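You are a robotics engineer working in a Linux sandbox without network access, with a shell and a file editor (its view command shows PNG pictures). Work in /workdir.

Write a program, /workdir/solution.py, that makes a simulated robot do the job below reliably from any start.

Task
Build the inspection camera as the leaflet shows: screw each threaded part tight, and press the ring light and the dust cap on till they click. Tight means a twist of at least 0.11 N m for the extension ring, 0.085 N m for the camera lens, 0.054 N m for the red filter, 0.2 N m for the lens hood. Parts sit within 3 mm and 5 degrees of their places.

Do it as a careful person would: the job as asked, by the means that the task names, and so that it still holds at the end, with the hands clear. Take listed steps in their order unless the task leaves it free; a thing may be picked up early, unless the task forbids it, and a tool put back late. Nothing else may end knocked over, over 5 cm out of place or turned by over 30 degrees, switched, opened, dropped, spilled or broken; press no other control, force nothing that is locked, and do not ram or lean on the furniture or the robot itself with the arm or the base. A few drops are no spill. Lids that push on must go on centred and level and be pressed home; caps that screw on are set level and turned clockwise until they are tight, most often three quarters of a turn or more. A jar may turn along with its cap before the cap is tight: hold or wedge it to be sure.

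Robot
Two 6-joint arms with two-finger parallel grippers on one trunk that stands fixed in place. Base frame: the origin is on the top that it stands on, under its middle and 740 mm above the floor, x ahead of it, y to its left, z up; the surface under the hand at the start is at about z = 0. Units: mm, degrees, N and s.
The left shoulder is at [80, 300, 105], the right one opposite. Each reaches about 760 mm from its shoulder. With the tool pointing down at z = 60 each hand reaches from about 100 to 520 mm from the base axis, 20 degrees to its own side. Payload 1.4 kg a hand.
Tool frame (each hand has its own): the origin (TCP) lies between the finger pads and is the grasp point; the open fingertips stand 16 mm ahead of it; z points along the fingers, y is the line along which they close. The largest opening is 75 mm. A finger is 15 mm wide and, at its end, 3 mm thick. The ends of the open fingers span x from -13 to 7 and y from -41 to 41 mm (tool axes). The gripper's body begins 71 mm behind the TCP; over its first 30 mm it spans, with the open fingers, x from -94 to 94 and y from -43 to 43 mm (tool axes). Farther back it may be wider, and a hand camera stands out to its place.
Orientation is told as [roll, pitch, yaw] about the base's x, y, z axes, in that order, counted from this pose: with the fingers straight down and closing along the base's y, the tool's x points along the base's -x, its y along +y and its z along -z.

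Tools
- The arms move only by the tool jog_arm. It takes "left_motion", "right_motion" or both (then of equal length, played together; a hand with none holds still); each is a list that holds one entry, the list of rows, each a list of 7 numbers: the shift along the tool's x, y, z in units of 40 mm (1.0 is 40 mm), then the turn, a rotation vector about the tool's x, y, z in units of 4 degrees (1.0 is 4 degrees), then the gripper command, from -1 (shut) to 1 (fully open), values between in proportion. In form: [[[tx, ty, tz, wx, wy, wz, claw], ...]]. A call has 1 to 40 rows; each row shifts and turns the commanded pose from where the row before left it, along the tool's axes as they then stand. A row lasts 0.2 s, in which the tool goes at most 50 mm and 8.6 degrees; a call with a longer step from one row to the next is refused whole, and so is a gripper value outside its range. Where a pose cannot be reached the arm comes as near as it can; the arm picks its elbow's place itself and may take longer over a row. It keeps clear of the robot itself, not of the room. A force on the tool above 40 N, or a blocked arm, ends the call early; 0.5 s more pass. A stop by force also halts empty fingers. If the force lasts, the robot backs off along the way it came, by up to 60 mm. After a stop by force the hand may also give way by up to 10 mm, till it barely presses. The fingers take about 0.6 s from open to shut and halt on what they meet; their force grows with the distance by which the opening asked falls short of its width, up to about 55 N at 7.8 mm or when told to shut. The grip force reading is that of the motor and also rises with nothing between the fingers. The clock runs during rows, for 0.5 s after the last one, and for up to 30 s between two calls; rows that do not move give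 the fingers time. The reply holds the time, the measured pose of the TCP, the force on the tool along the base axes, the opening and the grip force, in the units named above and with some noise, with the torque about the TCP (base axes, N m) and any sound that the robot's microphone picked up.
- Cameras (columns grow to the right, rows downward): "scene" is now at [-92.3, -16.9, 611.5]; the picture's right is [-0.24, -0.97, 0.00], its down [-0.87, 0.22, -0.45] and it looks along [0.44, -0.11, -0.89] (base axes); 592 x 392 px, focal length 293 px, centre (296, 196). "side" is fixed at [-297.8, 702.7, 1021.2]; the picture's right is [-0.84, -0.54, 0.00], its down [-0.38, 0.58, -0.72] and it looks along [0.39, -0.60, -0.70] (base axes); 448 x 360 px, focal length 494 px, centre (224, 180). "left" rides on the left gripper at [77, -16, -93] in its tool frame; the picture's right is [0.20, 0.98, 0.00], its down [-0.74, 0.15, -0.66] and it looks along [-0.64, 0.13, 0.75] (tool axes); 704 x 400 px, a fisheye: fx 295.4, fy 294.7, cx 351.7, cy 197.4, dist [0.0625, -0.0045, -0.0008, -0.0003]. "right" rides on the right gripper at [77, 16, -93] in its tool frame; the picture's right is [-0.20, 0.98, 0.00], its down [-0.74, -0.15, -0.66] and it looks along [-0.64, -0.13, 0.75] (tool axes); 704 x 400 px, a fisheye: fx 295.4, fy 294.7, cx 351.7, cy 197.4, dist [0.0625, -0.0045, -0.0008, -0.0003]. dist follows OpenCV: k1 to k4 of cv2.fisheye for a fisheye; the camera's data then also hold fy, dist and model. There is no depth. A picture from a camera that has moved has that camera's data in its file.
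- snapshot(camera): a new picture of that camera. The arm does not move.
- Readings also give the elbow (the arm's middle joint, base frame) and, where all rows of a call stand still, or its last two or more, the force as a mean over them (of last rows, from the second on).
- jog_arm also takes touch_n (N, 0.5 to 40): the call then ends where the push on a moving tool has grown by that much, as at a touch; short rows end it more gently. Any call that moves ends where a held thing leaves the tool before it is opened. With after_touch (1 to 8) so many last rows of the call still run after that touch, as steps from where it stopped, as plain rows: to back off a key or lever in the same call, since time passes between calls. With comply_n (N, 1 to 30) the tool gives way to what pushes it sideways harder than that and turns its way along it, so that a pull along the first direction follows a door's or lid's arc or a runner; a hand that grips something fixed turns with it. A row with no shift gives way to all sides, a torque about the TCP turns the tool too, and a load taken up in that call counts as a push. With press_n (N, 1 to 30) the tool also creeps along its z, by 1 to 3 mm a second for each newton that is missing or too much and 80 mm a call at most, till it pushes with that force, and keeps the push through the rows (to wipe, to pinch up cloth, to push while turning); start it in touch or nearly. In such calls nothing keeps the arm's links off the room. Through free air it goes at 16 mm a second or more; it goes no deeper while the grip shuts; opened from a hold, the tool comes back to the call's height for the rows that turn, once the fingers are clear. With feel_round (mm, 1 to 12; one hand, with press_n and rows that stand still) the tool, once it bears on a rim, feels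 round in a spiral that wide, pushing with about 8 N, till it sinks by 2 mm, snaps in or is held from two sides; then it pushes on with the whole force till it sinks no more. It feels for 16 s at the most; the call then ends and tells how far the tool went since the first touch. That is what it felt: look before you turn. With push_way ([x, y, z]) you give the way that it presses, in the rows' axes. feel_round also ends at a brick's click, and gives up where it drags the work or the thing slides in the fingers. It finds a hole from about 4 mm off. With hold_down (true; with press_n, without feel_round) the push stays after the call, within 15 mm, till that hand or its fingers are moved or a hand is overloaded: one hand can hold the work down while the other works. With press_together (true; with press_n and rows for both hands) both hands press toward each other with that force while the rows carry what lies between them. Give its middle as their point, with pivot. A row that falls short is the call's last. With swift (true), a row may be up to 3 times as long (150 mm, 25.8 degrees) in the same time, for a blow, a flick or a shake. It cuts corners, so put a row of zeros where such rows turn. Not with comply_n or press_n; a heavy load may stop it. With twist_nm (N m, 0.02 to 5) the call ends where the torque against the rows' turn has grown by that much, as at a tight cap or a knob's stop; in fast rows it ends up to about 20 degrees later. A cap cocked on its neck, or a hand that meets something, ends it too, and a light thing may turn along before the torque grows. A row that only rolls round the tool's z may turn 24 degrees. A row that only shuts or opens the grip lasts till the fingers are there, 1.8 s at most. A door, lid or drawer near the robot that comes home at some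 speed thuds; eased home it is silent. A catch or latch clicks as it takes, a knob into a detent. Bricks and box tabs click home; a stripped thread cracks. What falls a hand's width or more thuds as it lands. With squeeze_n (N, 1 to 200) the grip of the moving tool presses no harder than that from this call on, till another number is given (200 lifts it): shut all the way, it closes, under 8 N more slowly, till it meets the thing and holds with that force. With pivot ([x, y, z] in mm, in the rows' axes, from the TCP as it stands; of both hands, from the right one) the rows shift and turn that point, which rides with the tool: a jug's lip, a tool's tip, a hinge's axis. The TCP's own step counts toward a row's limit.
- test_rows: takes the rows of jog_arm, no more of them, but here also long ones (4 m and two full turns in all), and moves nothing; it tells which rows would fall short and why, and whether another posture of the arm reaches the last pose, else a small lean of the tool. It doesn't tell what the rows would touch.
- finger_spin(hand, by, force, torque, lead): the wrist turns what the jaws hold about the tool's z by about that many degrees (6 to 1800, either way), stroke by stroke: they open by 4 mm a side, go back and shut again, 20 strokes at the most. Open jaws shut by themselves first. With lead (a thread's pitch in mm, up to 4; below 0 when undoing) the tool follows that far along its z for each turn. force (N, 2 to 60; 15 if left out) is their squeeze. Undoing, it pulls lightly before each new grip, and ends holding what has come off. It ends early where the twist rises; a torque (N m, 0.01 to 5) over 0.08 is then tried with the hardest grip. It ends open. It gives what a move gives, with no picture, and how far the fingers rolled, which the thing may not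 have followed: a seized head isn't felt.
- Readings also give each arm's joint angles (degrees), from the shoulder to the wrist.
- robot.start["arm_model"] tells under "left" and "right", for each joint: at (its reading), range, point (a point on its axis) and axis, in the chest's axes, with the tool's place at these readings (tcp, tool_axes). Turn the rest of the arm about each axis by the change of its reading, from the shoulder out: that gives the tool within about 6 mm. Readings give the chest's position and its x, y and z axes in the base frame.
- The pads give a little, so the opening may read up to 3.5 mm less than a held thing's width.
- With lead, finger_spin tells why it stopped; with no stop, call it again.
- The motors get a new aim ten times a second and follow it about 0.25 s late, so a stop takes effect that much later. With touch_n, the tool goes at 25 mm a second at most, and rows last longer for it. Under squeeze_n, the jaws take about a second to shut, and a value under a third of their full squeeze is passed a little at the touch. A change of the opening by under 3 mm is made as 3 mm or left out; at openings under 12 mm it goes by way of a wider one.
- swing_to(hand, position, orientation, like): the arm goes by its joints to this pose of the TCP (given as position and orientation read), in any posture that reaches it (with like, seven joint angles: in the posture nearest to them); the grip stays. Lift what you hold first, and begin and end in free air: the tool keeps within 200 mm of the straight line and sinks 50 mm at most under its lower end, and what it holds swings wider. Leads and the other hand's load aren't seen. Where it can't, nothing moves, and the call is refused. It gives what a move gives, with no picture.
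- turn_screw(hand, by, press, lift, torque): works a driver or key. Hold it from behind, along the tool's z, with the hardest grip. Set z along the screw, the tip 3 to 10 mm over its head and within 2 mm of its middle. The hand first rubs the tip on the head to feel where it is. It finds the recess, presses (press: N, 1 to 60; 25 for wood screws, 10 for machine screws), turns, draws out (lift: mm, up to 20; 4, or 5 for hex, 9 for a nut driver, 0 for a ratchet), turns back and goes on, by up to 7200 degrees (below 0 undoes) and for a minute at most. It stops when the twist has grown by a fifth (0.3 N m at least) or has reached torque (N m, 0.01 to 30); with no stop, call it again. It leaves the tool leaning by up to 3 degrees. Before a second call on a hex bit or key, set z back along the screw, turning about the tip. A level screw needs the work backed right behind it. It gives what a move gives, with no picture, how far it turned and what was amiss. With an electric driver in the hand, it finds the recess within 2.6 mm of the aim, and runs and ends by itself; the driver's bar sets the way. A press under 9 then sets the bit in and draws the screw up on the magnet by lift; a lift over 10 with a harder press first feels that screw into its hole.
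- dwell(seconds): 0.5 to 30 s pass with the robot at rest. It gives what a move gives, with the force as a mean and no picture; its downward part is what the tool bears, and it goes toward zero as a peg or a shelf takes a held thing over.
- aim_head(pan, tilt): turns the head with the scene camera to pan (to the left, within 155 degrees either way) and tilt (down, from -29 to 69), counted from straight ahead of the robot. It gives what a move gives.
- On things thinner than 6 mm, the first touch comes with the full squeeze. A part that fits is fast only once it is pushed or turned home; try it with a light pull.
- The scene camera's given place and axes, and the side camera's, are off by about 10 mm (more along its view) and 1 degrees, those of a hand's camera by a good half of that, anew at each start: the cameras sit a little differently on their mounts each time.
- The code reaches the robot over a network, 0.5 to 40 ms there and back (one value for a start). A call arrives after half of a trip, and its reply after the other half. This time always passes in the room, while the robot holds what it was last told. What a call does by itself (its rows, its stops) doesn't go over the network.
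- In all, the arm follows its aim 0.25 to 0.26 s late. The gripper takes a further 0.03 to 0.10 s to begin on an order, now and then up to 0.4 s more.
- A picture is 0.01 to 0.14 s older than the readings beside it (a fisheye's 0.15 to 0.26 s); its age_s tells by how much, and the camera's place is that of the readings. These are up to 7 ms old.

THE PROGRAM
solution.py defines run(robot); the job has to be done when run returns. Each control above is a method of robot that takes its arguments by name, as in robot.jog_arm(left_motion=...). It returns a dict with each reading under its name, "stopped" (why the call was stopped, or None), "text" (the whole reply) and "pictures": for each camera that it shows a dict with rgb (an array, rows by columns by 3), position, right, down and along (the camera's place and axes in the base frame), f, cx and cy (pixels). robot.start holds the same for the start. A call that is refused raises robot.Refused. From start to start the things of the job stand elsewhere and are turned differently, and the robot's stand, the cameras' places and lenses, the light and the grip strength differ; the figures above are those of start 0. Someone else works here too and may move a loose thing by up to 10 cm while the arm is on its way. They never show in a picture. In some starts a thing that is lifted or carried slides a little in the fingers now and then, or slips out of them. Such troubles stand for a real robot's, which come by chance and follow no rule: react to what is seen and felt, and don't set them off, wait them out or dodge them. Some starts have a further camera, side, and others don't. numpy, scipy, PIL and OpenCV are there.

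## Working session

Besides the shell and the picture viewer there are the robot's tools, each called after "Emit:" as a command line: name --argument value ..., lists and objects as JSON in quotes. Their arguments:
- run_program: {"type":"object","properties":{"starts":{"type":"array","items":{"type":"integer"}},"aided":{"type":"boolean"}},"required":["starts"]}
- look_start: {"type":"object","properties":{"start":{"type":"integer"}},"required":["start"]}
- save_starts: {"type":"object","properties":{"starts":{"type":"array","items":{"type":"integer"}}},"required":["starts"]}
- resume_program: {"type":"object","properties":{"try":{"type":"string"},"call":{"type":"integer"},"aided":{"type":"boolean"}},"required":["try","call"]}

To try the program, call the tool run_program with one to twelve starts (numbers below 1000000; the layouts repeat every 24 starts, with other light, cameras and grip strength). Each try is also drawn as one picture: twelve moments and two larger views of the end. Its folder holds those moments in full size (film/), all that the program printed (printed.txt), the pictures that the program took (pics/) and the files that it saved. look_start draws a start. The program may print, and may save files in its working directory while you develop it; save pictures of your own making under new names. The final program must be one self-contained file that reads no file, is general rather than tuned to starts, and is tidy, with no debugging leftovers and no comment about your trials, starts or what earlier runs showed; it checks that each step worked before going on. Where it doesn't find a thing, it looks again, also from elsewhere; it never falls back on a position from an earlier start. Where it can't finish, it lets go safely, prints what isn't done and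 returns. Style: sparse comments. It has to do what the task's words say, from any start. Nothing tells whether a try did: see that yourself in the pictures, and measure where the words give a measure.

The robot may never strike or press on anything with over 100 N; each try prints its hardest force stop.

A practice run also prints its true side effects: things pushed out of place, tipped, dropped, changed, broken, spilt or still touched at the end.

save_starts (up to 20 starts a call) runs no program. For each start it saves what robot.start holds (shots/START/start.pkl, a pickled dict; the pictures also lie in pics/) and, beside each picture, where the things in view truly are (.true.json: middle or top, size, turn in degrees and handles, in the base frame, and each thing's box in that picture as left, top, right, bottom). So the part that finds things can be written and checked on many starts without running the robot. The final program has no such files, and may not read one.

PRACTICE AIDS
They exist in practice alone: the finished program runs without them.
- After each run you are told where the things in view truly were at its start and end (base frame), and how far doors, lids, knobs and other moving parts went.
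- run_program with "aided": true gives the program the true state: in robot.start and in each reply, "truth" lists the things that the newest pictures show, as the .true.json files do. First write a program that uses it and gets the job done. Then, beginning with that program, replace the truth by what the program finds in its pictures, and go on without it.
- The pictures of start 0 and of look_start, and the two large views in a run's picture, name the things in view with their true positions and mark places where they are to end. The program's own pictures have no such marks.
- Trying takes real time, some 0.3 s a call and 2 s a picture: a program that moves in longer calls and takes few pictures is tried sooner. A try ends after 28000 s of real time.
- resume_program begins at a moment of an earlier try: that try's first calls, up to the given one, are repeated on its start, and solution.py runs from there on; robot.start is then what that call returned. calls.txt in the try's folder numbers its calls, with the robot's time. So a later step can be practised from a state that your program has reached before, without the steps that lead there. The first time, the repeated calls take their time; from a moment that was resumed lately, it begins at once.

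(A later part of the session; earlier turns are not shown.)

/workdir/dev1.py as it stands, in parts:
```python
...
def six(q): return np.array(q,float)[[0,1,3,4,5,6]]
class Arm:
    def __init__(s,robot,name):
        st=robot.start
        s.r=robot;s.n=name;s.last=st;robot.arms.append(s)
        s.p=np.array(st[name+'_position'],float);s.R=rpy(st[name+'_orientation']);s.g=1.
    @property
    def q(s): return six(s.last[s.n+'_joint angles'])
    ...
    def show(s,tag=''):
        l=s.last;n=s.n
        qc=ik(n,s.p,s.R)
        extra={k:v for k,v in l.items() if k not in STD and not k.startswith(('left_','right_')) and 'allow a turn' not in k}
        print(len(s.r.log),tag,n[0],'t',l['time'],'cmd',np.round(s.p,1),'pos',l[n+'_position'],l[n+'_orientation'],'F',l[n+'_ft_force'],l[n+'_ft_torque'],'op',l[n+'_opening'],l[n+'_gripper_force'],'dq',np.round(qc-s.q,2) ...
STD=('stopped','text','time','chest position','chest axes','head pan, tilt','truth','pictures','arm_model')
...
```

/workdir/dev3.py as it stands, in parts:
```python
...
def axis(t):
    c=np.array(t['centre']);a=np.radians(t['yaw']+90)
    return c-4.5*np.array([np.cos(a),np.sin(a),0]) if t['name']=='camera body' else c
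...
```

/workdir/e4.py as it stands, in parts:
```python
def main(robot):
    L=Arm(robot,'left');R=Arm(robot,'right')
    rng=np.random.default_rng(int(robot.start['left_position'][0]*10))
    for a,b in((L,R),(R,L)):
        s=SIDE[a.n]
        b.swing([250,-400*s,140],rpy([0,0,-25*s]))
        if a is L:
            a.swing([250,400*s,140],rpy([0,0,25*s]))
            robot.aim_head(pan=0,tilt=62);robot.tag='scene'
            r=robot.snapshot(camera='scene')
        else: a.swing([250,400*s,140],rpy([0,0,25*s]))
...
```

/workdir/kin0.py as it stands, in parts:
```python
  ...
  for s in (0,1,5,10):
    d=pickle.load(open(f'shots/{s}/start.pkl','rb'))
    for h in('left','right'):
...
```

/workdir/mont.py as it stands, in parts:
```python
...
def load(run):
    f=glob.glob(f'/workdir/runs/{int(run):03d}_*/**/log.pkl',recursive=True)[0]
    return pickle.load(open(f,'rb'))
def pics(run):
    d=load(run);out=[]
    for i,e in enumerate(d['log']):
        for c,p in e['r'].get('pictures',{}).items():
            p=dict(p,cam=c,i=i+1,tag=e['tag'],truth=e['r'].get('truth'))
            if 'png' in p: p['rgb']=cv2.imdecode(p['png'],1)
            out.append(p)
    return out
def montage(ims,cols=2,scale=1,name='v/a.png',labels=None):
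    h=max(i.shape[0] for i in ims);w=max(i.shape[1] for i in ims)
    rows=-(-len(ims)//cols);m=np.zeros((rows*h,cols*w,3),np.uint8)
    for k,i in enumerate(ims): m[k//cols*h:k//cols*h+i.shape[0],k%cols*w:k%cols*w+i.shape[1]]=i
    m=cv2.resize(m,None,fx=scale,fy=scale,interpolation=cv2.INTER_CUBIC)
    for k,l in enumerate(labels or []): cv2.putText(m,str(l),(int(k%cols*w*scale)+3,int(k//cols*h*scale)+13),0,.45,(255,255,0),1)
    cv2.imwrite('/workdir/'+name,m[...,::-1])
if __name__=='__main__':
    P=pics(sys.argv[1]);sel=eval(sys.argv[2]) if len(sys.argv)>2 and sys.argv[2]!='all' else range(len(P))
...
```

Emit:
run_program --starts '[1,3,4,13,17,15]' --aided true

```text
start 1: the program ran to its end; ended at 130 s after 143 calls; force stops 0; side effects: none; picture: runs/007_start1/film.png
truly, at the start (base frame, mm): camera body middle [252.0, 6.0, 24.0], turned -109.0 degrees; diffuser ring middle [368.0, -150.0, 6.0], turned 34.0 degrees; extension ring middle [173.0, 75.0, 8.0], turned -133.0 degrees; camera lens middle [377.0, -34.0, 19.0], turned 10.0 degrees; red filter middle [260.0, 250.0, 6.0], turned -70.0 degrees; ring light middle [256.0, 96.0, 29.0], turned -53.0 degrees; lens hood middle [256.0, -167.0, 11.0], turned -143.0 degrees; dust cap middle [388.0, 105.0, 10.0], turned -41.0 degrees; leaflet middle [564.0, -11.0, 133.0], turned -88.0 degrees
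truly, at the end (base frame, mm): camera body middle [252.0, 6.0, 24.0], turned -109.0 degrees; diffuser ring middle [368.0, -150.0, 6.0], turned 34.0 degrees; extension ring middle [173.0, 75.0, 8.0], turned -133.0 degrees; camera lens middle [377.0, -34.0, 19.0], turned 10.0 degrees; red filter middle [260.0, 250.0, 6.0], turned -70.0 degrees; ring light middle [259.0, 99.0, 29.0], turned -56.0 degrees; lens hood middle [256.0, -167.0, 11.0], turned -143.0 degrees; dust cap middle [388.0, 105.0, 10.0], turned -41.0 degrees; leaflet middle [564.0, -11.0, 133.0], turned -88.0 degrees

start 3: the program ran to its end; ended at 135 s after 152 calls; force stops 0; side effects: none; picture: runs/007_start3/film.png
truly, at the start (base frame, mm): camera body middle [147.0, -59.0, 24.0], turned -84.0 degrees; diffuser ring middle [337.0, -222.0, 6.0], turned -43.0 degrees; extension ring middle [353.0, 204.0, 8.0], turned -16.0 degrees; camera lens middle [223.0, 209.0, 19.0], turned 4.0 degrees; red filter middle [159.0, 214.0, 6.0], turned -178.0 degrees; ring light middle [333.0, -85.0, 29.0], turned -64.0 degrees; lens hood middle [223.0, 94.0, 11.0], turned -133.0 degrees; dust cap middle [225.0, 1.0, 10.0], turned 90.0 degrees; leaflet middle [526.0, 46.0, 133.0], turned -90.0 degrees
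truly, at the end (base frame, mm): camera body middle [147.0, -59.0, 24.0], turned -84.0 degrees; diffuser ring middle [337.0, -222.0, 6.0], turned -43.0 degrees; extension ring middle [353.0, 204.0, 8.0], turned -16.0 degrees; camera lens middle [223.0, 209.0, 19.0], turned 4.0 degrees; red filter middle [159.0, 214.0, 6.0], turned -178.0 degrees; ring light middle [333.0, -85.0, 29.0], turned -64.0 degrees; lens hood middle [223.0, 94.0, 11.0], turned -133.0 degrees; dust cap middle [225.0, 1.0, 10.0], turned 90.0 degrees; leaflet middle [526.0, 46.0, 133.0], turned -90.0 degrees

start 4: the program ran to its end; ended at 149 s after 161 calls; force stops 0; side effects: none; picture: runs/007_start4/film.png
truly, at the start (base frame, mm): camera body middle [215.0, -95.0, 24.0], turned 80.0 degrees; diffuser ring middle [262.0, -1.0, 6.0], turned -7.0 degrees; extension ring middle [325.0, 170.0, 8.0], turned -143.0 degrees; camera lens middle [262.0, 180.0, 19.0], turned 125.0 degrees; red filter middle [118.0, 68.0, 6.0], turned 22.0 degrees; ring light middle [306.0, -96.0, 29.0], turned 104.0 degrees; lens hood middle [332.0, -243.0, 11.0], turned -31.0 degrees; dust cap middle [282.0, 93.0, 10.0], turned -15.0 degrees; leaflet middle [558.0, 42.0, 133.0], turned -94.0 degrees
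truly, at the end (base frame, mm): camera body middle [215.0, -95.0, 24.0], turned 80.0 degrees; diffuser ring middle [262.0, -1.0, 6.0], turned -7.0 degrees; extension ring middle [325.0, 170.0, 8.0], turned -143.0 degrees; camera lens middle [262.0, 180.0, 19.0], turned 125.0 degrees; red filter middle [118.0, 68.0, 6.0], turned 22.0 degrees; ring light middle [306.0, -96.0, 29.0], turned 104.0 degrees; lens hood middle [332.0, -243.0, 11.0], turned -31.0 degrees; dust cap middle [282.0, 93.0, 10.0], turned -15.0 degrees; leaflet middle [558.0, 42.0, 133.0], turned -94.0 degrees

start 13: the program ran to its end; ended at 134 s after 146 calls; force stops 0; side effects: none; picture: runs/007_start13/film.png
truly, at the start (base frame, mm): camera body middle [312.0, -97.0, 24.0], turned 94.0 degrees; diffuser ring middle [240.0, -293.0, 6.0], turned 172.0 degrees; extension ring middle [303.0, 69.0, 8.0], turned 18.0 degrees; camera lens middle [169.0, -43.0, 19.0], turned 122.0 degrees; red filter middle [343.0, 165.0, 6.0], turned 20.0 degrees; ring light middle [306.0, -185.0, 29.0], turned 129.0 degrees; lens hood middle [113.0, -161.0, 11.0], turned -88.0 degrees; dust cap middle [219.0, 104.0, 10.0], turned 6.0 degrees; leaflet middle [533.0, -14.0, 133.0], turned -94.0 degrees
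truly, at the end (base frame, mm): camera body middle [312.0, -97.0, 24.0], turned 94.0 degrees; diffuser ring middle [291.0, -265.0, 6.0], turned 172.0 degrees; extension ring middle [303.0, 69.0, 8.0], turned 18.0 degrees; camera lens middle [169.0, -43.0, 19.0], turned 122.0 degrees; red filter middle [343.0, 165.0, 6.0], turned 20.0 degrees; ring light middle [306.0, -185.0, 29.0], turned 129.0 degrees; lens hood middle [113.0, -161.0, 11.0], turned -88.0 degrees; dust cap middle [219.0, 104.0, 10.0], turned 6.0 degrees; leaflet middle [533.0, -14.0, 133.0], turned -94.0 degrees

start 17: the program ran to its end; ended at 139 s after 152 calls; force stops 0; side effects: none; picture: runs/007_start17/film.png
truly, at the start (base frame, mm): camera body middle [283.0, -20.0, 24.0], turned 150.0 degrees; diffuser ring middle [208.0, -261.0, 6.0], turned -109.0 degrees; extension ring middle [128.0, -67.0, 8.0], turned -32.0 degrees; camera lens middle [172.0, -134.0, 19.0], turned -33.0 degrees; red filter middle [362.0, -116.0, 6.0], turned 115.0 degrees; ring light middle [293.0, -204.0, 29.0], turned -49.0 degrees; lens hood middle [326.0, -310.0, 11.0], turned 102.0 degrees; dust cap middle [159.0, 0.0, 10.0], turned 176.0 degrees; leaflet middle [563.0, -65.0, 133.0], turned -92.0 degrees
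truly, at the end (base frame, mm): camera body middle [249.0, -108.0, 24.0], turned 149.0 degrees; diffuser ring middle [208.0, -261.0, 6.0], turned -109.0 degrees; extension ring middle [128.0, -67.0, 8.0], turned -32.0 degrees; camera lens middle [172.0, -134.0, 19.0], turned -33.0 degrees; red filter middle [362.0, -116.0, 6.0], turned 115.0 degrees; ring light middle [293.0, -204.0, 29.0], turned -49.0 degrees; lens hood middle [326.0, -310.0, 11.0], turned 102.0 degrees; dust cap middle [159.0, 0.0, 10.0], turned 176.0 degrees; leaflet middle [563.0, -65.0, 133.0], turned -92.0 degrees

start 15: the program ran to its end; ended at 146 s after 158 calls; force stops 0; side effects: none; picture: runs/007_start15/film.png
truly, at the start (base frame, mm): camera body middle [278.0, 6.0, 24.0], turned 174.0 degrees; diffuser ring middle [268.0, -90.0, 6.0], turned 20.0 degrees; extension ring middle [383.0, 103.0, 8.0], turned 139.0 degrees; camera lens middle [312.0, 89.0, 19.0], turned 163.0 degrees; red filter middle [238.0, 112.0, 6.0], turned 123.0 degrees; ring light middle [411.0, -43.0, 29.0], turned -139.0 degrees; lens hood middle [115.0, 62.0, 11.0], turned -96.0 degrees; dust cap middle [190.0, 217.0, 10.0], turned -61.0 degrees; leaflet middle [576.0, 58.0, 133.0], turned -88.0 degrees
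truly, at the end (base frame, mm): camera body middle [345.0, 3.0, 24.0], turned 175.0 degrees; diffuser ring middle [268.0, -90.0, 6.0], turned 20.0 degrees; extension ring middle [383.0, 103.0, 8.0], turned 139.0 degrees; camera lens middle [312.0, 89.0, 19.0], turned 163.0 degrees; red filter middle [238.0, 112.0, 6.0], turned 123.0 degrees; ring light middle [411.0, -43.0, 29.0], turned -139.0 degrees; lens hood middle [115.0, 62.0, 11.0], turned -96.0 degrees; dust cap middle [190.0, 217.0, 10.0], turned -61.0 degrees; leaflet middle [576.0, 58.0, 133.0], turned -88.0 degrees
```

```bash
cd /workdir && sed -i "s|f=glob.glob(f'/workdir/runs/{int(run):03d}_\*/\*\*/log.pkl',recursive=True)\[0\]|f=folder(run)+'/log.pkl'|" mont.py && sed -i "1a def folder(run):\n    a,_,b=str(run).partition('.')\n    return sorted(glob.glob(f'/workdir/runs/{int(a):03d}_'+(f'start{b}' if b else '*')))[0]" mont.py && python3 -c "
from mont import *
f=lambda im:(255*(im/255.)**.6).astype(np.uint8)
ims=[]
for r in('7.1','7.3','7.4'):
    P=[p for p in pics(r) if p['tag']=='fingers']
    ims+=[f(P[0]['rgb']),f(P[1]['rgb'])]
for im in ims:
    im[::50,::4]=255;im[::4,::50]=255
montage([i[100:,100:650] for i in ims],2,1.5)"
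```

```text
(no output)
```

View /workdir/v/a.png

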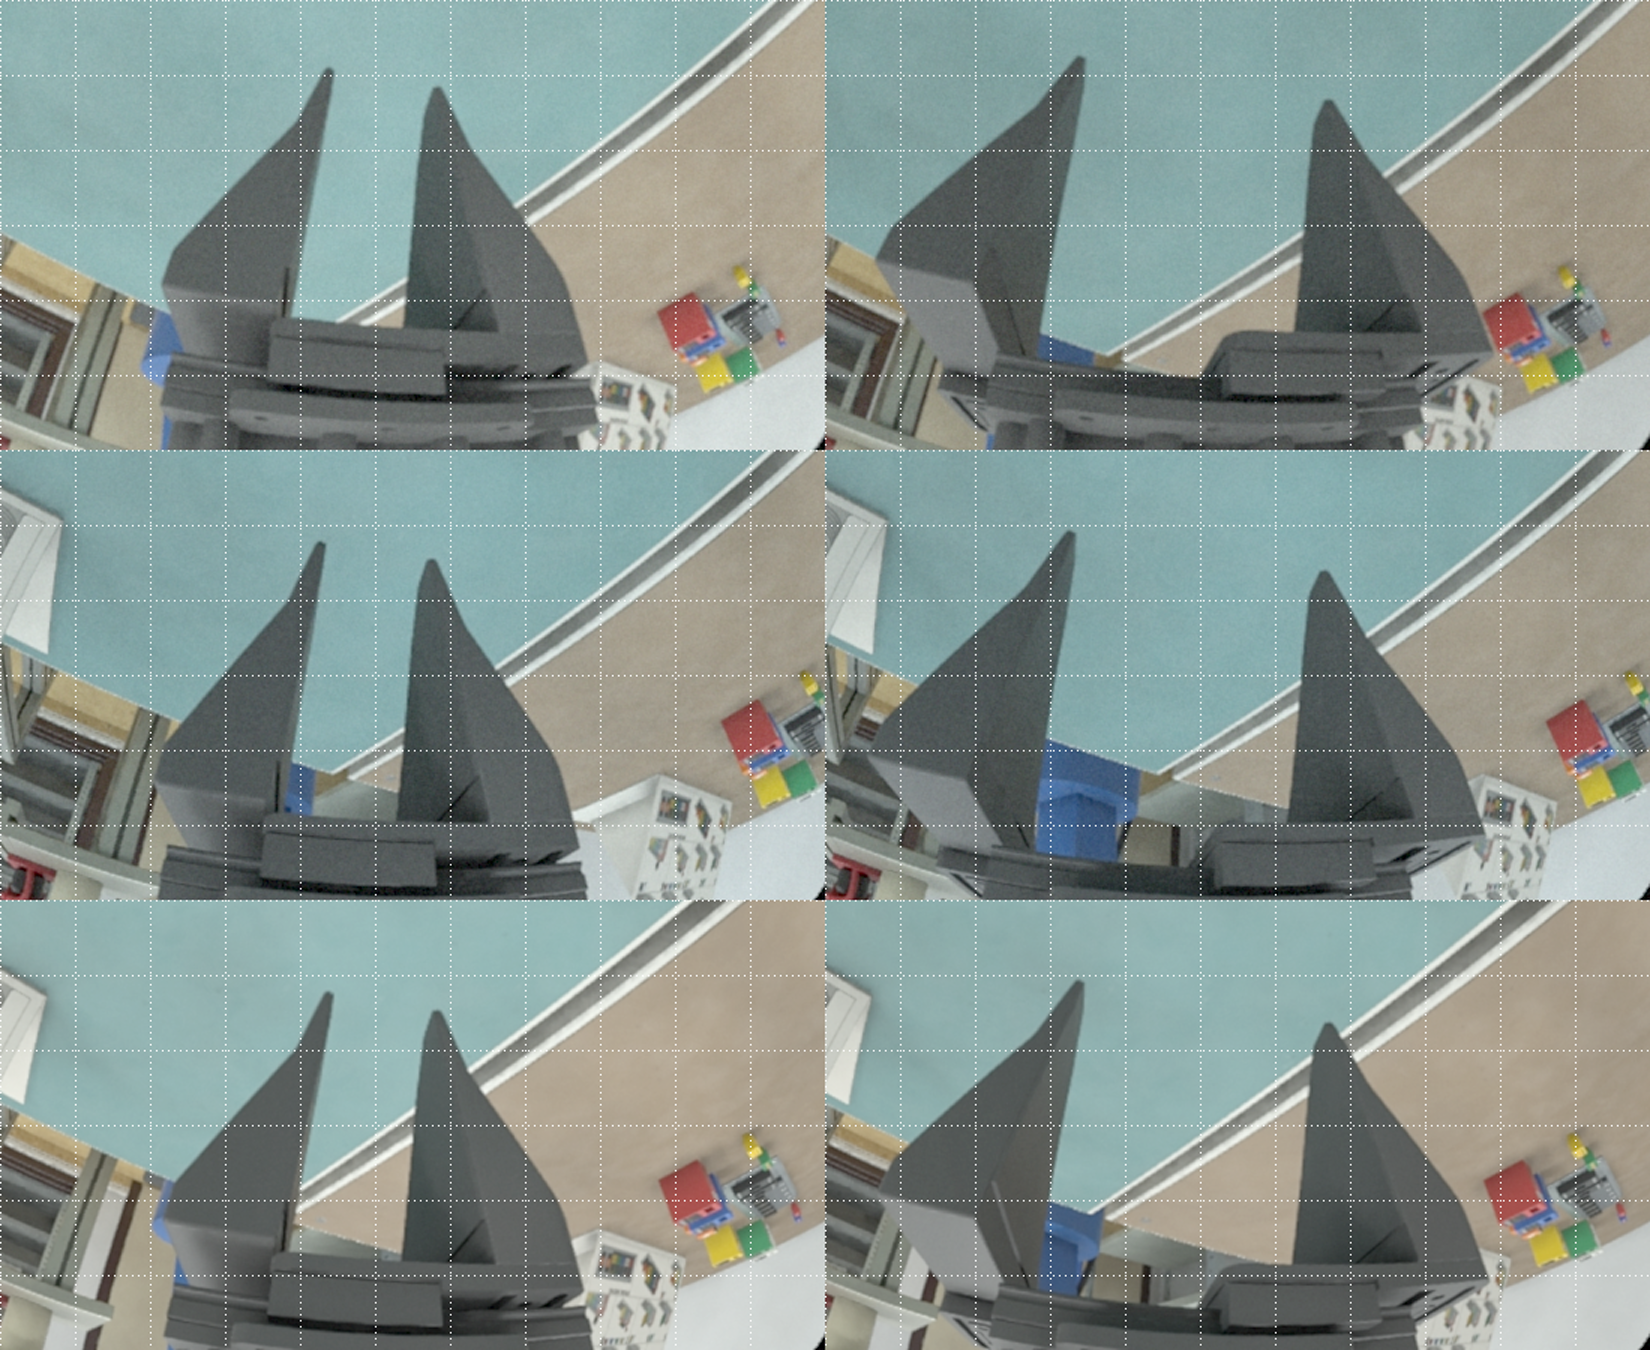

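```bash
mkdir -p /workdir/src && cd /workdir && cat > src/a_geometry.py <<'E'
"""Builds the inspection camera that the leaflet shows. Units: mm, degrees, N and N m."""
import cv2
import numpy as np
from scipy.spatial.transform import Rotation

UP = np.array([0.0, 0.0, 1.0])
DOWN = np.diag([-1.0, 1.0, -1.0])
SIDE = {'left': 1.0, 'right': -1.0}
JOINT_LOW = np.array([-148.0, -88, 20, -88, 2, -118])
JOINT_HIGH = np.array([173.0, 118, 175, 88, 178, 118])
WRIST = np.array([-44.0, 0.0, -166.3])


# ---------------------------------------------------------------- geometry

def rx(angle):
    c, s = np.cos(np.radians(angle)), np.sin(np.radians(angle))
    return np.array([[1, 0, 0], [0, c, -s], [0, s, c]])


def ry(angle):
    c, s = np.cos(np.radians(angle)), np.sin(np.radians(angle))
    return np.array([[c, 0, s], [0, 1, 0], [-s, 0, c]])


def rz(angle):
    c, s = np.cos(np.radians(angle)), np.sin(np.radians(angle))
    return np.array([[c, -s, 0], [s, c, 0], [0, 0, 1]])


def rotation(vector):
    return cv2.Rodrigues(np.radians(np.array(vector, float)))[0]


def rotation_vector(matrix):
    return Rotation.from_matrix(matrix).as_rotvec(degrees=True)


def pose(position=(0, 0, 0), axes=np.eye(3)):
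    T = np.eye(4)
    T[:3, :3], T[:3, 3] = axes, position
    return T


def nudge(six):
    return pose(six[:3], rotation(six[3:6]))


def inverse(T):
    return pose(-T[:3, :3].T @ T[:3, 3], T[:3, :3].T)


def apply(T, points):
    return np.asarray(points) @ T[:3, :3].T + T[:3, 3]


def length(vectors):
    return np.linalg.norm(vectors, axis=-1)


def unit(vectors):
    return vectors / np.maximum(length(vectors), 1e-9)[..., None]


def heading(vector):
    return np.degrees(np.arctan2(vector[1], vector[0]))


def wrap(angle, period=360.0):
    return (angle + period / 2) % period - period / 2


def tilt(T):
    return np.degrees(np.arccos(min(1.0, abs(T[2, 2]))))


# ---------------------------------------------------------------- kinematics

def linkage(hand, q):
    """Tool pose, and a point on and the direction of each joint axis."""
    s = SIDE[hand]
    p, R = np.array([60, 300 * s, 105.0]), rz(-s * q[0])
    points, axes = [p], [-s * UP]
    for link, angle in (([20, 0, 0], q[1]), ([0, 0, 264], q[2] - 90), ([245, 0, 60], q[3] - 90)):
        p = p + R @ link
        points.append(p)
        axes.append(R[:, 1])
        R = R @ ry(angle)
    p = p + R @ [0, 0, -74]
    R = R @ rx(s * (q[4] - 90))
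    points += [p, p]
    axes += [s * R[:, 0], s * R[:, 2]]
    R = R @ rz(s * q[5]) @ DOWN
    return pose(p - R @ WRIST, R), np.array(points), np.array(axes)


def forward(hand, q):
    return linkage(hand, q)[0]


def joints_for(hand, T):
    """Joint angles that put the tool at T; the elbow is left straight where T is too far."""
    s = SIDE[hand]
    w = apply(T, WRIST) - [60, 300 * s, 105]
    M = rz(-heading(w)) @ T[:3, :3] @ DOWN
    pitch, lean, roll = np.degrees([np.arctan2(M[0, 2], M[2, 2]), np.arcsin(-M[1, 2]),
                                    np.arctan2(M[1, 0], M[1, 1])])
    v = np.array([length(w[:2]) - 20, 0, w[2]]) + ry(pitch) @ [0, 0, 74]
    a, b, d = 264.0, np.hypot(245, 60), length(v)
    at_shoulder = np.arccos(np.clip((a * a + d * d - b * b) / (2 * a * d), -1, 1))
    at_elbow = np.arccos(np.clip((a * a + b * b - d * d) / (2 * a * b), -1, 1))
    shoulder = np.degrees(np.arctan2(v[0], v[2]) - at_shoulder)
    elbow = 180 - np.degrees(at_elbow - np.arctan2(60, 245))
    return np.array([-s * heading(w), shoulder, elbow, pitch - shoulder - elbow + 180,
                     90 + s * lean, s * roll])


def joint_room(q):
    return min((q - JOINT_LOW).min(), (JOINT_HIGH - q).min())


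E
cat > src/b_vision.py <<'E'
# ---------------------------------------------------------------- pictures

CHANNELS = {'yellow': (0.5, 0.5, -1), 'red': (1, -0.5, -0.5), 'blue': (0, -1.4, 1.4),
            'pale': (1, 0, 0), 'dark': (0, -0.6, -0.4), 'grey': (1.6, -0.8, -0.4)}


class Picture:
    def __init__(self, data):
        self.rgb = np.asarray(data['rgb'], np.float32)
        self.focal = np.array([data['f'], data.get('fy', data['f'])])
        self.centre = np.array([data['cx'], data['cy']])
        self.dist = data.get('dist') if data.get('model') == 'fisheye' else None
        axes = np.column_stack([data['right'], data['down'], data['along']])
        self.given = pose(data['position'], Rotation.from_matrix(axes).as_matrix())
        self.usable = np.zeros(self.rgb.shape[:2], np.uint8)
        self.usable[4:-4, 4:-4] = 1
        if self.dist is not None:
            rows, columns = np.indices(self.usable.shape)
            self.usable[np.hypot(columns - self.centre[0], rows - self.centre[1]) > 1.12 * data['f']] = 0
        self.channels = {}

    def project(self, points):
        """Pixels of points given in the camera's frame."""
        xy, z = points[..., :2], points[..., 2:]
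        if self.dist is None:
            return xy / np.maximum(z, 1.0) * self.focal + self.centre
        r = np.maximum(length(xy), 1e-9)[..., None]
        angle = np.arctan2(r, z)
        angle = angle * np.polyval([*self.dist[::-1], 1], angle * angle)
        return xy / r * angle * self.focal + self.centre

    def channel(self, name):
        if name not in self.channels:
            self.channels[name] = cv2.GaussianBlur(self.rgb @ np.float32(CHANNELS[name]), (0, 0), 0.8)
        return self.channels[name]

    def sample(self, names, pixels):
        """Values at pixels[i, j], taken from the channel names[i]."""
        values = np.zeros(pixels.shape[:2], np.float32)
        for name in set(names):
            values[names == name] = cv2.remap(self.channel(name), pixels[names == name].astype(np.float32),
                                              None, cv2.INTER_CUBIC, borderMode=cv2.BORDER_REPLICATE)
        return values

    def shows(self, pixels):
        height, width = self.usable.shape
        index = np.rint(pixels).astype(int)
        return self.usable[index[..., 1].clip(0, height - 1), index[..., 0].clip(0, width - 1)] > 0


class Outline:
    """Points on a thing's edges, each with its tangent and the side on which its channel falls."""

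    def __init__(self, pieces):
        self.points = np.vstack([p[0] for p in pieces])
        self.tangents, self.falls = (np.vstack([np.broadcast_to(p[k], p[0].shape) for p in pieces])
                                     for k in (1, 2))
        self.channels = np.concatenate([np.full(len(p[0]), p[3]) for p in pieces])

    def keep(self, chosen):
        self.points, self.tangents = self.points[chosen], self.tangents[chosen]
        self.falls, self.channels = self.falls[chosen], self.channels[chosen]
        return self

    def drawn(self, picture, T):
        """Pixels and their normals, which point to the falling side."""
        pixels, ahead, aside = (picture.project(apply(T, self.points + 0.1 * step))
                                for step in (0, self.tangents, self.falls))
        normals = unit((ahead - pixels)[:, ::-1] * [1, -1])
        return pixels, normals * np.sign(((aside - pixels) * normals).sum(1))[:, None]


def line(start, end, falls, channel, spacing=1.2):
    start, end = np.array(start, float), np.array(end, float)
    count = max(1, int(length(end - start) / spacing))
    return start + np.outer((np.arange(count) + 0.5) / count, end - start), unit(end - start), falls, channel


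def circle(eye, radius, z, arc, outward, channel):
    """The 'near' or 'far' arc of a circle about z as seen from eye, or 'all' of it."""
    graze = np.arccos(min(1.0, radius / max(length(eye[:2]), 1e-6)))
    start, end = {'near': (-graze, graze), 'far': (graze, 2 * np.pi - graze), 'all': (0, 2 * np.pi)}[arc]
    count = max(1, int((end - start) * radius / 1.2))
    angles = np.radians(heading(eye)) + start + (end - start) * (np.arange(count) + 0.5) / count
    radial = np.column_stack([np.cos(angles), np.sin(angles), np.zeros(count)])
    return radial * radius + z * UP, np.cross(UP, radial), radial * outward, channel


def flanks(eye, radius, bottom, top, channel):
    graze = np.degrees(np.arccos(min(1.0, radius / max(length(eye[:2]), 1e-6))))
    radials = [rz(heading(eye) + side * graze)[:, 0] for side in (-1, 1)]
    return [line(r * radius + bottom * UP, r * radius + top * UP, r, channel) for r in radials]


def box(eye, half, top, corner, channel):
    """Silhouette of a square block with rounded upright edges."""
    pieces = []
    for k in range(4):
        out, along = rz(90 * k)[:, 0], rz(90 * k)[:, 1]
        facing = eye @ out > half
        middle = out * half + (0 if facing else top) * UP
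        pieces.append(line(middle - along * (half - 4), middle + along * (half - 4), out, channel))
        if facing != (eye @ along > half):
            foot = (out + along) * (half - corner)
            across = unit(np.cross(UP, eye - foot))
            across = across * np.sign(across @ foot)
            foot = foot + across * corner
            pieces.append(line(foot + 3 * UP, foot + (top - 3) * UP, across, channel))
    return pieces


def behind_cylinder(points, eye, radius, bottom, top):
    """Which points an upright solid cylinder hides from eye, all in the cylinder's frame."""
    ray = eye - points
    low, high = (np.clip((z - points[:, 2]) / ray[:, 2], 0, 1) for z in (bottom, top))
    nearest = -(points[:, :2] * ray[:, :2]).sum(1) / np.maximum((ray[:, :2] ** 2).sum(1), 1e-9)
    along = np.clip(nearest, low, high)[:, None]
    return (high > low) & (length(points[:, :2] + along * ray[:, :2]) < radius)


def find_edges(picture, outline, T, span):
    """Nearest strong edge across each outline point: its pixel, normal and strength."""
    pixels, normals = outline.drawn(picture, T)
    steps = np.arange(-span - 1, span + 1.01, 0.5)
    profile = picture.sample(outline.channels, pixels[:, None] + steps[:, None] * normals[:, None])
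    fall = profile[:, :-2] - profile[:, 2:]
    before, here, after = fall[:, :-2], fall[:, 1:-1], fall[:, 2:]
    peaks = here * ((here >= before) & (here > after))
    best = np.arange(len(pixels)), np.argmax(peaks * np.exp(-0.5 * (steps[2:-2] / span) ** 2), 1)
    bend = np.maximum(2 * here[best] - before[best] - after[best], 1e-6)
    shift = steps[2:-2][best[1]] + np.clip(0.25 * (after[best] - before[best]) / bend, -0.25, 0.25)
    return pixels + shift[:, None] * normals, normals, np.maximum(peaks[best], 0)


class Fit:
    """Pose of a thing in a camera's frame, from its edges. model(T) gives its outline at T."""

    def __init__(self, picture, model, guess, leeway, spans=(5, 3, 2, 2)):
        self.pose, self.support, self.count = guess, 0.0, 0
        self.information = np.zeros((6, 6))
        prior, moved = np.diag(1.0 / np.square(leeway)), np.zeros(6)
        for span in spans:
            outline = model(self.pose)
            outline.keep(picture.shows(picture.project(apply(self.pose, outline.points))))
            self.count = len(outline.points)
            if self.count < 15:
                self.support = 0.0
                return
            edges, normals, strength = find_edges(picture, outline, self.pose, span)

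            def misses(T):
                return ((edges - picture.project(apply(T, outline.points))) * normals).sum(1)

            miss = misses(self.pose)
            slopes = np.column_stack([(miss - misses(self.pose @ nudge(d * 0.01))) / 0.01 for d in np.eye(6)])
            step = np.zeros(6)
            for _ in range(5):
                weight = np.clip(strength / 8, 0, 1) ** 2 / (1 + ((miss - slopes @ step) / (0.4 * span)) ** 2) ** 2
                self.information = slopes.T @ (slopes * weight[:, None]) / 0.6 ** 2
                step = np.linalg.solve(self.information + prior, slopes.T @ (weight * miss) / 0.6 ** 2 - prior @ moved)
            self.pose, moved = self.pose @ nudge(step), moved + step
            self.support = np.mean((np.abs(misses(self.pose)) < 1.0) & (strength > 2.5))


def search(picture, model, guess, radius, yaws=(0,)):
    """Best match of a thing that has slid up to radius from guess on its own ground plane."""
    step = max(1.0, 1.8 * length(guess[:3, 3]) / picture.focal[0])
    grid = np.arange(-np.ceil(radius / step), np.ceil(radius / step) + 1) * step
    shifts = np.array([(x, y, 0) for x in grid for y in grid if np.hypot(x, y) <= radius + step])
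    best_score, best = -np.inf, guess
    for yaw in yaws:
        T = guess @ pose(axes=rz(yaw))
        outline = model(T)
        outline.keep(slice(None, None, max(1, len(outline.points) // 60)))
        if len(outline.points) < 10:
            continue
        normals = 1.5 * outline.drawn(picture, T)[1][:, None]
        pixels = picture.project(apply(T, outline.points[:, None] + shifts))
        fall = picture.sample(outline.channels, pixels - normals) - picture.sample(outline.channels, pixels + normals)
        scores = (np.tanh(fall / 20) * picture.shows(pixels)).mean(0)
        if scores.max() > best_score:
            best_score, best = scores.max(), T @ pose(shifts[scores.argmax()])
    return best


E
cat > fingerfit.py <<'E'
exec(open('src/a_geometry.py').read()+open('src/b_vision.py').read())
from mont import *
from scipy.optimize import least_squares
import scipy.sparse as sp
np.set_printoptions(precision=2,suppress=True,linewidth=200)
def readpose(r,h): return pose(r[h+'_position'],Rotation.from_euler('xyz',r[h+'_orientation'],degrees=True).as_matrix()@DOWN)
def views(run):
    d=load(run);last=d['start'];out=[]
    for i,e in enumerate(d['log']):
        if 'time' in e['r']: last=e['r']
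        for c,p in e['r'].get('pictures',{}).items(): out.append(dict(cam=c,data=p,r=last,tag=e['tag'],truth=e['r'].get('truth'),i=i+1,cmd=e['cmd'].get(c)))
    return out
RUNS=['7.1','7.3','7.4','7.13','7.15','7.17']
if __name__=='__main__':
  V=[]
  for r in RUNS:
    for v in views(r):
        if v['tag']=='fingers': V.append((r+v['cam'],v['cam'],Picture(v['data']),v['r']))
  for s in range(24):
    d=pickle.load(open(f'shots/{s}/start.pkl','rb'))
    for h in SIDE: V.append((f'7.{s}'+h,h,Picture(d['pictures'][h]),d))
  NOM={}
  for h in SIDE:
    M=np.mean([inverse(readpose(r,h))@p.given for k,hh,p,r in V if hh==h],0);NOM[h]=pose(M[:3,3],Rotation.from_matrix(M[:3,:3]).as_matrix());print(h,M[:3,3],rotation_vector(M[:3,:3]))
  px={-1:[(895,225),(1040,105),(1076,58),(1085,59),(1083,90),(1050,280)],1:[(1440,250),(1375,170),(1333,101),(1323,101),(1313,130),(1300,280)]}
  F={}
  for sd in px:
    F[sd]=[]
    for k,(x,y) in enumerate(px[sd]):
        uv=np.array([(x-825)/1.5+100,y/1.5+100+8])
        mk=(lambda a:np.array([7,a[0],a[1]])) if k<3 else (lambda a:np.array([a[0],sd*37.5,a[1]]))
        a=least_squares(lambda a:V[1][2].project(apply(inverse(NOM['left']),mk(a)))-uv,[0,0]).x
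        F[sd].append(mk(a)-[0,sd*37.5,0])
    F[sd]=np.array(F[sd]);print(F[sd])
  def model(op,F):
    pcs=[];ids=[]
    for sd in(-1,1):
        P=F[sd]+[0,sd*op/2,0]
        for k,fall in enumerate([(0,sd,0),(0,sd,0),(1,0,1),(0,-sd,0),(0,-sd,0)]):
            n=(24,12,2,6,30)[k];t=(np.arange(n)+1)/(n+1)
            pcs.append((P[k]+np.outer(t,P[k+1]-P[k]),unit(P[k+1]-P[k]),np.array(fall),'dark'))
    return Outline(pcs)
  keys=sorted(set(v[0] for v in V));E={k:np.zeros(6) for k in keys}
  for k,h,p,r in V:
    o=model(r[h+'_opening'],F);uv,n=o.drawn(p,inverse(NOM[h]))
    sh=np.array([(x,y) for x in range(-30,31,2) for y in range(-30,31,2)])
    fall=p.sample(o.channels,uv[:,None]+sh-3*n[:,None])-p.sample(o.channels,uv[:,None]+sh+3*n[:,None])
    b=sh[np.tanh(fall/20).mean(0).argmax()];E[k]=np.r_[-b*120/295,0,0,0,0]
  for span in(10,8,5,3,2,2):
    obs=[]
    for k,h,p,r in V:
        obs.append(find_edges(p,model(r[h+'_opening'],F),inverse(NOM[h]@nudge(E[k])),span))
    x0=np.r_[F[-1].ravel(),F[1].ravel(),np.concatenate([E[k] for k in keys])]
    def res(x):
        F={-1:x[:18].reshape(6,3),1:x[18:36].reshape(6,3)};out=[];base=model(0,F).points;sg=np.repeat([-1,1],74)[:,None]*[0,.5,0]
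        for (k,h,p,r),(e,n,s) in zip(V,obs):
            i=36+6*keys.index(k)
            out.append(((e-p.project(apply(inverse(NOM[h]@nudge(x[i:i+6])),base+sg*r[h+'_opening'])))*n).sum(1)*np.clip(s/8,0,1))
        out.append((x[36:].reshape(-1,6)/[4,4,4,.7,.7,.7]).ravel()*.3)
        out.append((x[:36]-x0[:36])*.1);out.append([(F[1][4,1]+F[-1][4,1])*30,(F[1][5,1]-F[1][4,1]),(F[-1][5,1]-F[-1][4,1])])
        return np.concatenate(out)
    S=sp.lil_matrix((len(res(x0)),len(x0)));S[:,:36]=1
    for j,v in enumerate(V): i=36+6*keys.index(v[0]);S[j*148:(j+1)*148,i:i+6]=1
    for i in range(6*len(keys)): S[148*len(V)+i,36+i]=1
    from scipy.optimize._numdiff import approx_derivative
    x=x0.copy()
    for it in range(4):
        r0=res(x);J=approx_derivative(res,x,'2-point',sparsity=S,f0=r0).tocsr();w=np.ones(len(r0));w[:148*len(V)]=1/(1+(r0[:148*len(V)]/(.25*span))**2)
        x=x-np.linalg.solve((J.T@sp.diags(w)@J).toarray(),J.T@(w*r0))
    F={-1:x[:18].reshape(6,3),1:x[18:36].reshape(6,3)};E={k:x[36+6*i:42+6*i] for i,k in enumerate(keys)}
    r0=res(x)[:148*len(V)].reshape(-1,148);print(span,np.median(abs(r0)))
  print(F[-1],F[1],sep='\n');A=np.array(list(E.values()));print(A.mean(0),A.std(0),abs(A).max(0));print(np.median(abs(r0),1));print(np.median(r0,0))
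E
python3 fingerfit.py
```

```text
left [ 77.55 -16.17 -93.14] [-34.35 -27.95  74.69]
right [ 77.52  16.06 -93.26] [-29.49 -36.24  96.81]
[[  7.   -23.42 -50.47]
 [  7.    -5.04  -8.96]
 [  7.    -1.15  14.34]
 [  1.8    0.    22.47]
 [ -9.68   0.    21.74]
 [-43.56   0.   -28.32]]
[[  7.    19.07 -39.2 ]
 [  7.     8.02 -14.03]
 [  7.     2.43  15.04]
 [  5.32   0.    16.53]
 [ -4.94   0.    14.2 ]
 [-33.49   0.   -24.25]]
10 0.23993427333417552
8 0.18374347787623252
5 0.1908149762581475
3 0.17144573017113696
2 0.1463392094135953
2 0.13756764639343477
[[  6.96 -20.43 -41.48]
 [  6.93  -7.6  -10.23]
 [  7.04  -2.73  17.44]
 [  5.87  -0.33  17.84]
 [ -5.99   0.22  15.78]
 [-78.66  -3.67 -65.33]]
[[  7.35  12.13 -21.72]
 [  7.2    7.56 -10.15]
 [  7.18   2.7   17.37]
 [  5.97   0.39  17.87]
 [ -5.32  -0.22  16.01]
 [-62.19   2.81 -46.52]]
[-0.2  -0.34  0.1   0.01  0.08 -0.14] [4.31 3.4  5.66 0.79 0.63 0.56] [10.12  9.21 14.13  3.38  2.68  2.37]
[0.16 0.2  0.08 0.1  0.19 0.19 0.15 0.12 0.15 0.16 0.12 0.14 0.2  0.14 0.17 0.13 0.14 0.12 0.13 0.09 0.17 0.17 0.13 0.11 0.11 0.11 0.17 0.11 0.12 0.12 0.18 0.12 0.15 0.13 0.1  0.22 0.18 0.11 0.14
 0.16 0.14 0.16 0.14 0.12 0.15 0.14 0.11 0.21 0.14 0.12 0.12 0.16 0.14 0.13 0.14 0.14 0.12 0.16 0.19 0.09 0.11 0.15 0.11 0.1  0.12 0.2  0.12 0.16 0.14 0.12 0.12 0.13]
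[ 0.01  0.   -0.01 -0.02  0.03  0.    0.   -0.02 -0.02 -0.01 -0.01 -0.04 -0.01 -0.   -0.01 -0.    0.06 -0.06  0.   -0.01 -0.02 -0.   -0.    0.05 -0.01 -0.02  0.01  0.   -0.01 -0.   -0.01  0.05 -0.04
  0.02  0.    0.    0.02 -0.02 -0.07 -0.01  0.04  0.06  0.03 -0.18 -0.7  -0.47 -0.18  0.08  0.33  0.26  0.22  0.17  0.12  0.08  0.02  0.03  0.   -0.11 -0.17 -0.14 -0.21 -0.2  -0.24 -0.23 -0.03 -0.06
 -0.01 -0.02  0.    0.01  0.    0.    0.    0.    0.03  0.   -0.   -0.03 -0.01  0.04  0.01 -0.03 -0.01  0.01 -0.05 -0.01 -0.01 -0.04 -0.02  0.    0.   -0.02 -0.01 -0.08 -0.02  0.01  0.06  0.09  0.
 -0.02 -0.02 -0.01  0.02  0.   -0.02  0.    0.03  0.03 -0.    0.   -0.   -0.02 -0.03  0.01  0.03  0.02  0.02 -0.19 -0.68 -0.46 -0.27 -0.15  0.    0.16  0.28  0.29  0.22  0.14  0.07  0.02 -0.03 -0.07
 -0.16 -0.14 -0.17 -0.3  -0.36 -0.39 -0.47 -0.49 -0.55 -0.62 -0.64 -0.62 -0.68 -0.42 -0.   -0.05]
```

```bash
cd /workdir && cat > common.py <<'E'
import glob as _g
for _f in sorted(_g.glob('/workdir/src/[a-z]_*.py')): exec(compile(open(_f).read(),_f,'exec'))
from mont import *
from scipy.optimize import least_squares
import scipy.sparse as sp
np.set_printoptions(precision=2,suppress=True,linewidth=200)
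def readpose(r,h): return pose(r[h+'_position'],Rotation.from_euler('xyz',r[h+'_orientation'],degrees=True).as_matrix()@DOWN)
def views(run):
    d=load(run);last=d['start'];out=[]
    for i,e in enumerate(d['log']):
        if 'time' in e['r']: last=e['r']
        for c,p in e['r'].get('pictures',{}).items():
            if 'png' in p: p['rgb']=cv2.imdecode(p['png'],1)
            out.append(dict(cam=c,data=p,r=last,tag=e['tag'],truth=e['r'].get('truth'),i=i+1,cmd=e.get('cmd',{}).get(c)))
    return out
def true_pose(t):
    c=np.array(t['centre'],float);R=rz(t['yaw'])
    if t['name']=='camera body': c=c-4.5*R[:,1]
    return pose([c[0],c[1],t['foot_top_z'][0]],R)
RUNS=['7.1','7.3','7.4','7.13','7.15','7.17']
E
cat > fingerfit2.py <<'E'
from common import *
V=[]
for r in RUNS:
    for v in views(r):
        if v['tag']=='fingers': V.append((r+v['cam'],v['cam'],Picture(v['data']),v['r']))
for s in range(24):
    d=pickle.load(open(f'shots/{s}/start.pkl','rb'))
    for h in SIDE: V.append((f'7.{s}'+h,h,Picture(d['pictures'][h]),d))
NOM={}
for h in SIDE:
    A=np.array([inverse(readpose(r,h))@p.given for k,hh,p,r in V if hh==h]);M=A.mean(0);NOM[h]=pose(M[:3,3],Rotation.from_matrix(M[:3,:3]).as_matrix());print(h,M[:3,3],A[:,:3,3].std(0),rotation_vector(M[:3,:3]))
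F=np.array([[7,20,-41],[7,7.6,-10.2],[7,2.7,17.4],[5.9,0.35,17.85],[-5.6,0,15.9],[-16,0,3],[-30,0,-16],[-52,0,-40]])
N=(24,12,2,6,8,10,12);NP=2*sum(N)
def model(op,F):
    pcs=[]
    for sd in(-1,1):
        P=(F+[0,op/2,0])*[1,sd,1]
        for k,fall in enumerate([(0,sd,0),(0,sd,0),(1,0,1)]+[(0,-sd,0)]*4):
            n=N[k];t=(np.arange(n)+1)/(n+1)
            pcs.append((P[k]+np.outer(t,P[k+1]-P[k]),unit(P[k+1]-P[k]),np.array(fall),'dark'))
    return Outline(pcs)
keys=sorted(set(v[0] for v in V));E={k:np.zeros(6) for k in keys}
for k,h,p,r in V:
    o=model(r[h+'_opening'],F);uv,n=o.drawn(p,inverse(NOM[h]))
    sh=np.array([(x,y) for x in range(-30,31,2) for y in range(-30,31,2)])
    fall=p.sample(o.channels,uv[:,None]+sh-3*n[:,None])-p.sample(o.channels,uv[:,None]+sh+3*n[:,None])
    b=sh[np.tanh(fall/20).mean(0).argmax()];E[k]=np.r_[-b*120/295,0,0,0,0]
from scipy.optimize._numdiff import approx_derivative
nf=F.size
for span in(10,8,5,3,2,2,2):
    obs=[find_edges(p,model(r[h+'_opening'],F),inverse(NOM[h]@nudge(E[k])),span) for k,h,p,r in V]
    x0=np.r_[F.ravel(),np.concatenate([E[k] for k in keys])]
    def res(x):
        F=x[:nf].reshape(-1,3);out=[];base=model(0,F).points;sg=np.repeat([-1,1],NP//2)[:,None]*[0,.5,0]
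        for (k,h,p,r),(e,n,s) in zip(V,obs):
            i=nf+6*keys.index(k)
            out.append(((e-p.project(apply(inverse(NOM[h]@nudge(x[i:i+6])),base+sg*r[h+'_opening'])))*n).sum(1)*np.clip(s/8,0,1))
        out.append((x[nf:].reshape(-1,6)/[4,4,4,.6,.6,.6]).ravel()*.3)
        out.append((x[:nf]-x0[:nf])*.1);out.append(F[4:,1]*5)
        return np.concatenate(out)
    S=sp.lil_matrix((len(res(x0)),len(x0)));S[:,:nf]=1
    for j,v in enumerate(V): i=nf+6*keys.index(v[0]);S[j*NP:(j+1)*NP,i:i+6]=1
    for i in range(6*len(keys)): S[NP*len(V)+i,nf+i]=1
    x=x0.copy()
    for it in range(4):
        r0=res(x);J=approx_derivative(res,x,'2-point',sparsity=S,f0=r0).tocsr();w=np.ones(len(r0));w[:NP*len(V)]=1/(1+(r0[:NP*len(V)]/(.25*span))**2)
        x=x-np.linalg.solve((J.T@sp.diags(w)@J).toarray(),J.T@(w*r0))
    F=x[:nf].reshape(-1,3);E={k:x[nf+6*i:nf+6+6*i] for i,k in enumerate(keys)}
    r0=res(x)[:NP*len(V)].reshape(-1,NP);print(span,np.median(abs(r0)))
print(F);A=np.array(list(E.values()));print(A.mean(0),A.std(0),abs(A).max(0));print(np.median(r0,0)[::3])
pickle.dump((NOM,E),open('mounts.pkl','wb'))
for r in RUNS: print(r,E[r+'left'],E[r+'right'])
E
python3 fingerfit2.py
```

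```text
left [ 77.55 -16.17 -93.14] [0.75 0.59 0.19] [-34.35 -27.95  74.69]
right [ 77.52  16.06 -93.26] [0.55 0.26 0.45] [-29.49 -36.24  96.81]
10 0.18819425248737143
8 0.13767518728425823
5 0.11395099460517066
3 0.1034706428164667
2 0.09744213314735539
2 0.09646921368575521
2 0.09362350683067842
[[  7.24  20.25 -41.22]
 [  7.27   7.58 -10.72]
 [  7.32   2.68  16.94]
 [  6.6    0.13  16.65]
 [ -3.57   0.05  16.6 ]
 [-16.29   0.11   2.87]
 [-24.38   0.62  -6.12]
 [-40.29   0.06 -18.31]]
[-0.35 -0.32  0.06  0.01  0.13 -0.02] [3.86 3.36 5.65 0.59 0.52 0.51] [10.16  9.32 13.46  3.1   2.59  2.71]
[ 0.03  0.02  0.02  0.01 -0.01 -0.02 -0.01 -0.02 -0.02 -0.03 -0.02  0.03  0.02  0.03  0.03 -0.01 -0.    0.01 -0.03  0.01 -0.01 -0.01 -0.04 -0.03  0.   -0.03 -0.01 -0.01 -0.02 -0.03  0.02 -0.03  0.
  0.02  0.02 -0.01 -0.   -0.01 -0.   -0.04  0.   -0.01 -0.    0.    0.02 -0.01  0.02  0.    0.    0.  ]
7.1 [-0.95  3.36 -1.78  0.07  0.2   0.19] [-6.36 -3.55  9.69 -3.1   2.59 -2.71]
7.3 [ 0.89 -5.2  -0.6  -0.61  0.3   0.78] [ 3.85 -2.43 -6.22  0.45  0.17 -0.23]
7.4 [-0.48 -2.1  -2.36  0.77  0.07  0.2 ] [-6.79  5.88 -3.58 -0.2   0.76 -0.55]
7.13 [-6.29 -6.37  9.03  0.08  0.1   0.19] [-2.32  2.51 -2.79  0.15  0.23  0.4 ]
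7.15 [ 3.3   3.1  -0.47  0.15  0.18 -0.19] [-9.07 -2.26 -0.9   0.23  0.51  0.05]
7.17 [-0.53  1.87  9.72  0.48  0.36  0.38] [-1.59  2.63  1.04  0.15  0.23 -0.2 ]
```

```bash
cd /workdir && python3 -c "
from common import *
for r in RUNS:
    V=views(r)
    for h in SIDE:
        A=np.array([inverse(readpose(v['r'],h))@Picture(v['data']).given for v in V if v['cam']==h])
        rv=np.array([rotation_vector(a[:3,:3]) for a in A])
        B=np.array([readpose(v['r'],h)[:3,3]-forward(h,np.delete(v['r'][h+'_joint angles'],2))[:3,3] for v in V if v['cam']==h])
        print(r,h,A[:,:3,3].mean(0),A[:,:3,3].std(0),rv.mean(0),rv.std(0),B.mean(0),B.std(0))
"
```

```text
7.1 left [ 78.05 -16.16 -93.16] [0.39 0.56 0.2 ] [-34.36 -27.98  74.71] [0.04 0.03 0.03] [-0.   -0.03  0.  ] [0.16 0.2  0.17]
7.1 right [ 77.48  16.19 -93.37] [0.31 0.19 0.15] [-29.5  -36.24  96.84] [0.04 0.03 0.03] [ 0.09 -0.02  0.12] [0.26 0.21 0.22]
7.3 left [ 77.16 -16.24 -93.22] [0.44 0.54 0.14] [-34.31 -28.01  74.71] [0.06 0.06 0.03] [-0.01 -0.02  0.07] [0.2  0.18 0.23]
7.3 right [ 77.64  16.04 -93.38] [0.26 0.24 0.18] [-29.47 -36.21  96.85] [0.06 0.06 0.03] [ 0.09 -0.07  0.02] [0.24 0.21 0.22]
7.4 left [ 77.49 -15.89 -93.1 ] [0.92 0.7  0.13] [-34.35 -27.99  74.71] [0.09 0.06 0.03] [ 0.04 -0.03  0.05] [0.2  0.21 0.26]
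7.4 right [ 77.48  15.88 -93.27] [0.36 0.2  0.14] [-29.44 -36.24  96.83] [0.07 0.07 0.03] [-0.11 -0.03  0.05] [0.19 0.18 0.25]
7.13 left [ 77.55 -16.38 -93.04] [0.89 0.54 0.17] [-34.39 -27.93  74.67] [0.1  0.04 0.03] [ 0.05 -0.04  0.01] [0.19 0.17 0.27]
7.13 right [ 77.59  16.19 -93.45] [0.3  0.23 0.12] [-29.58 -36.23  96.77] [0.08 0.09 0.05] [-0.01  0.02 -0.03] [0.25 0.2  0.21]
7.15 left [ 77.52 -15.65 -93.17] [0.58 0.39 0.18] [-34.33 -27.94  74.74] [0.06 0.04 0.03] [ 0.02 -0.01  0.07] [0.23 0.14 0.18]
7.15 right [ 77.44  15.98 -93.39] [0.19 0.26 0.17] [-29.53 -36.24  96.86] [0.05 0.06 0.03] [ 0.02 -0.04 -0.02] [0.22 0.15 0.21]
7.17 left [ 77.63 -16.28 -93.13] [0.53 0.53 0.15] [-34.36 -27.95  74.59] [0.08 0.06 0.04] [-0.05  0.05  0.  ] [0.14 0.18 0.21]
7.17 right [ 77.49  16.21 -93.39] [0.22 0.17 0.14] [-29.48 -36.18  96.72] [0.06 0.07 0.04] [0.02 0.07 0.03] [0.2  0.17 0.2 ]
```

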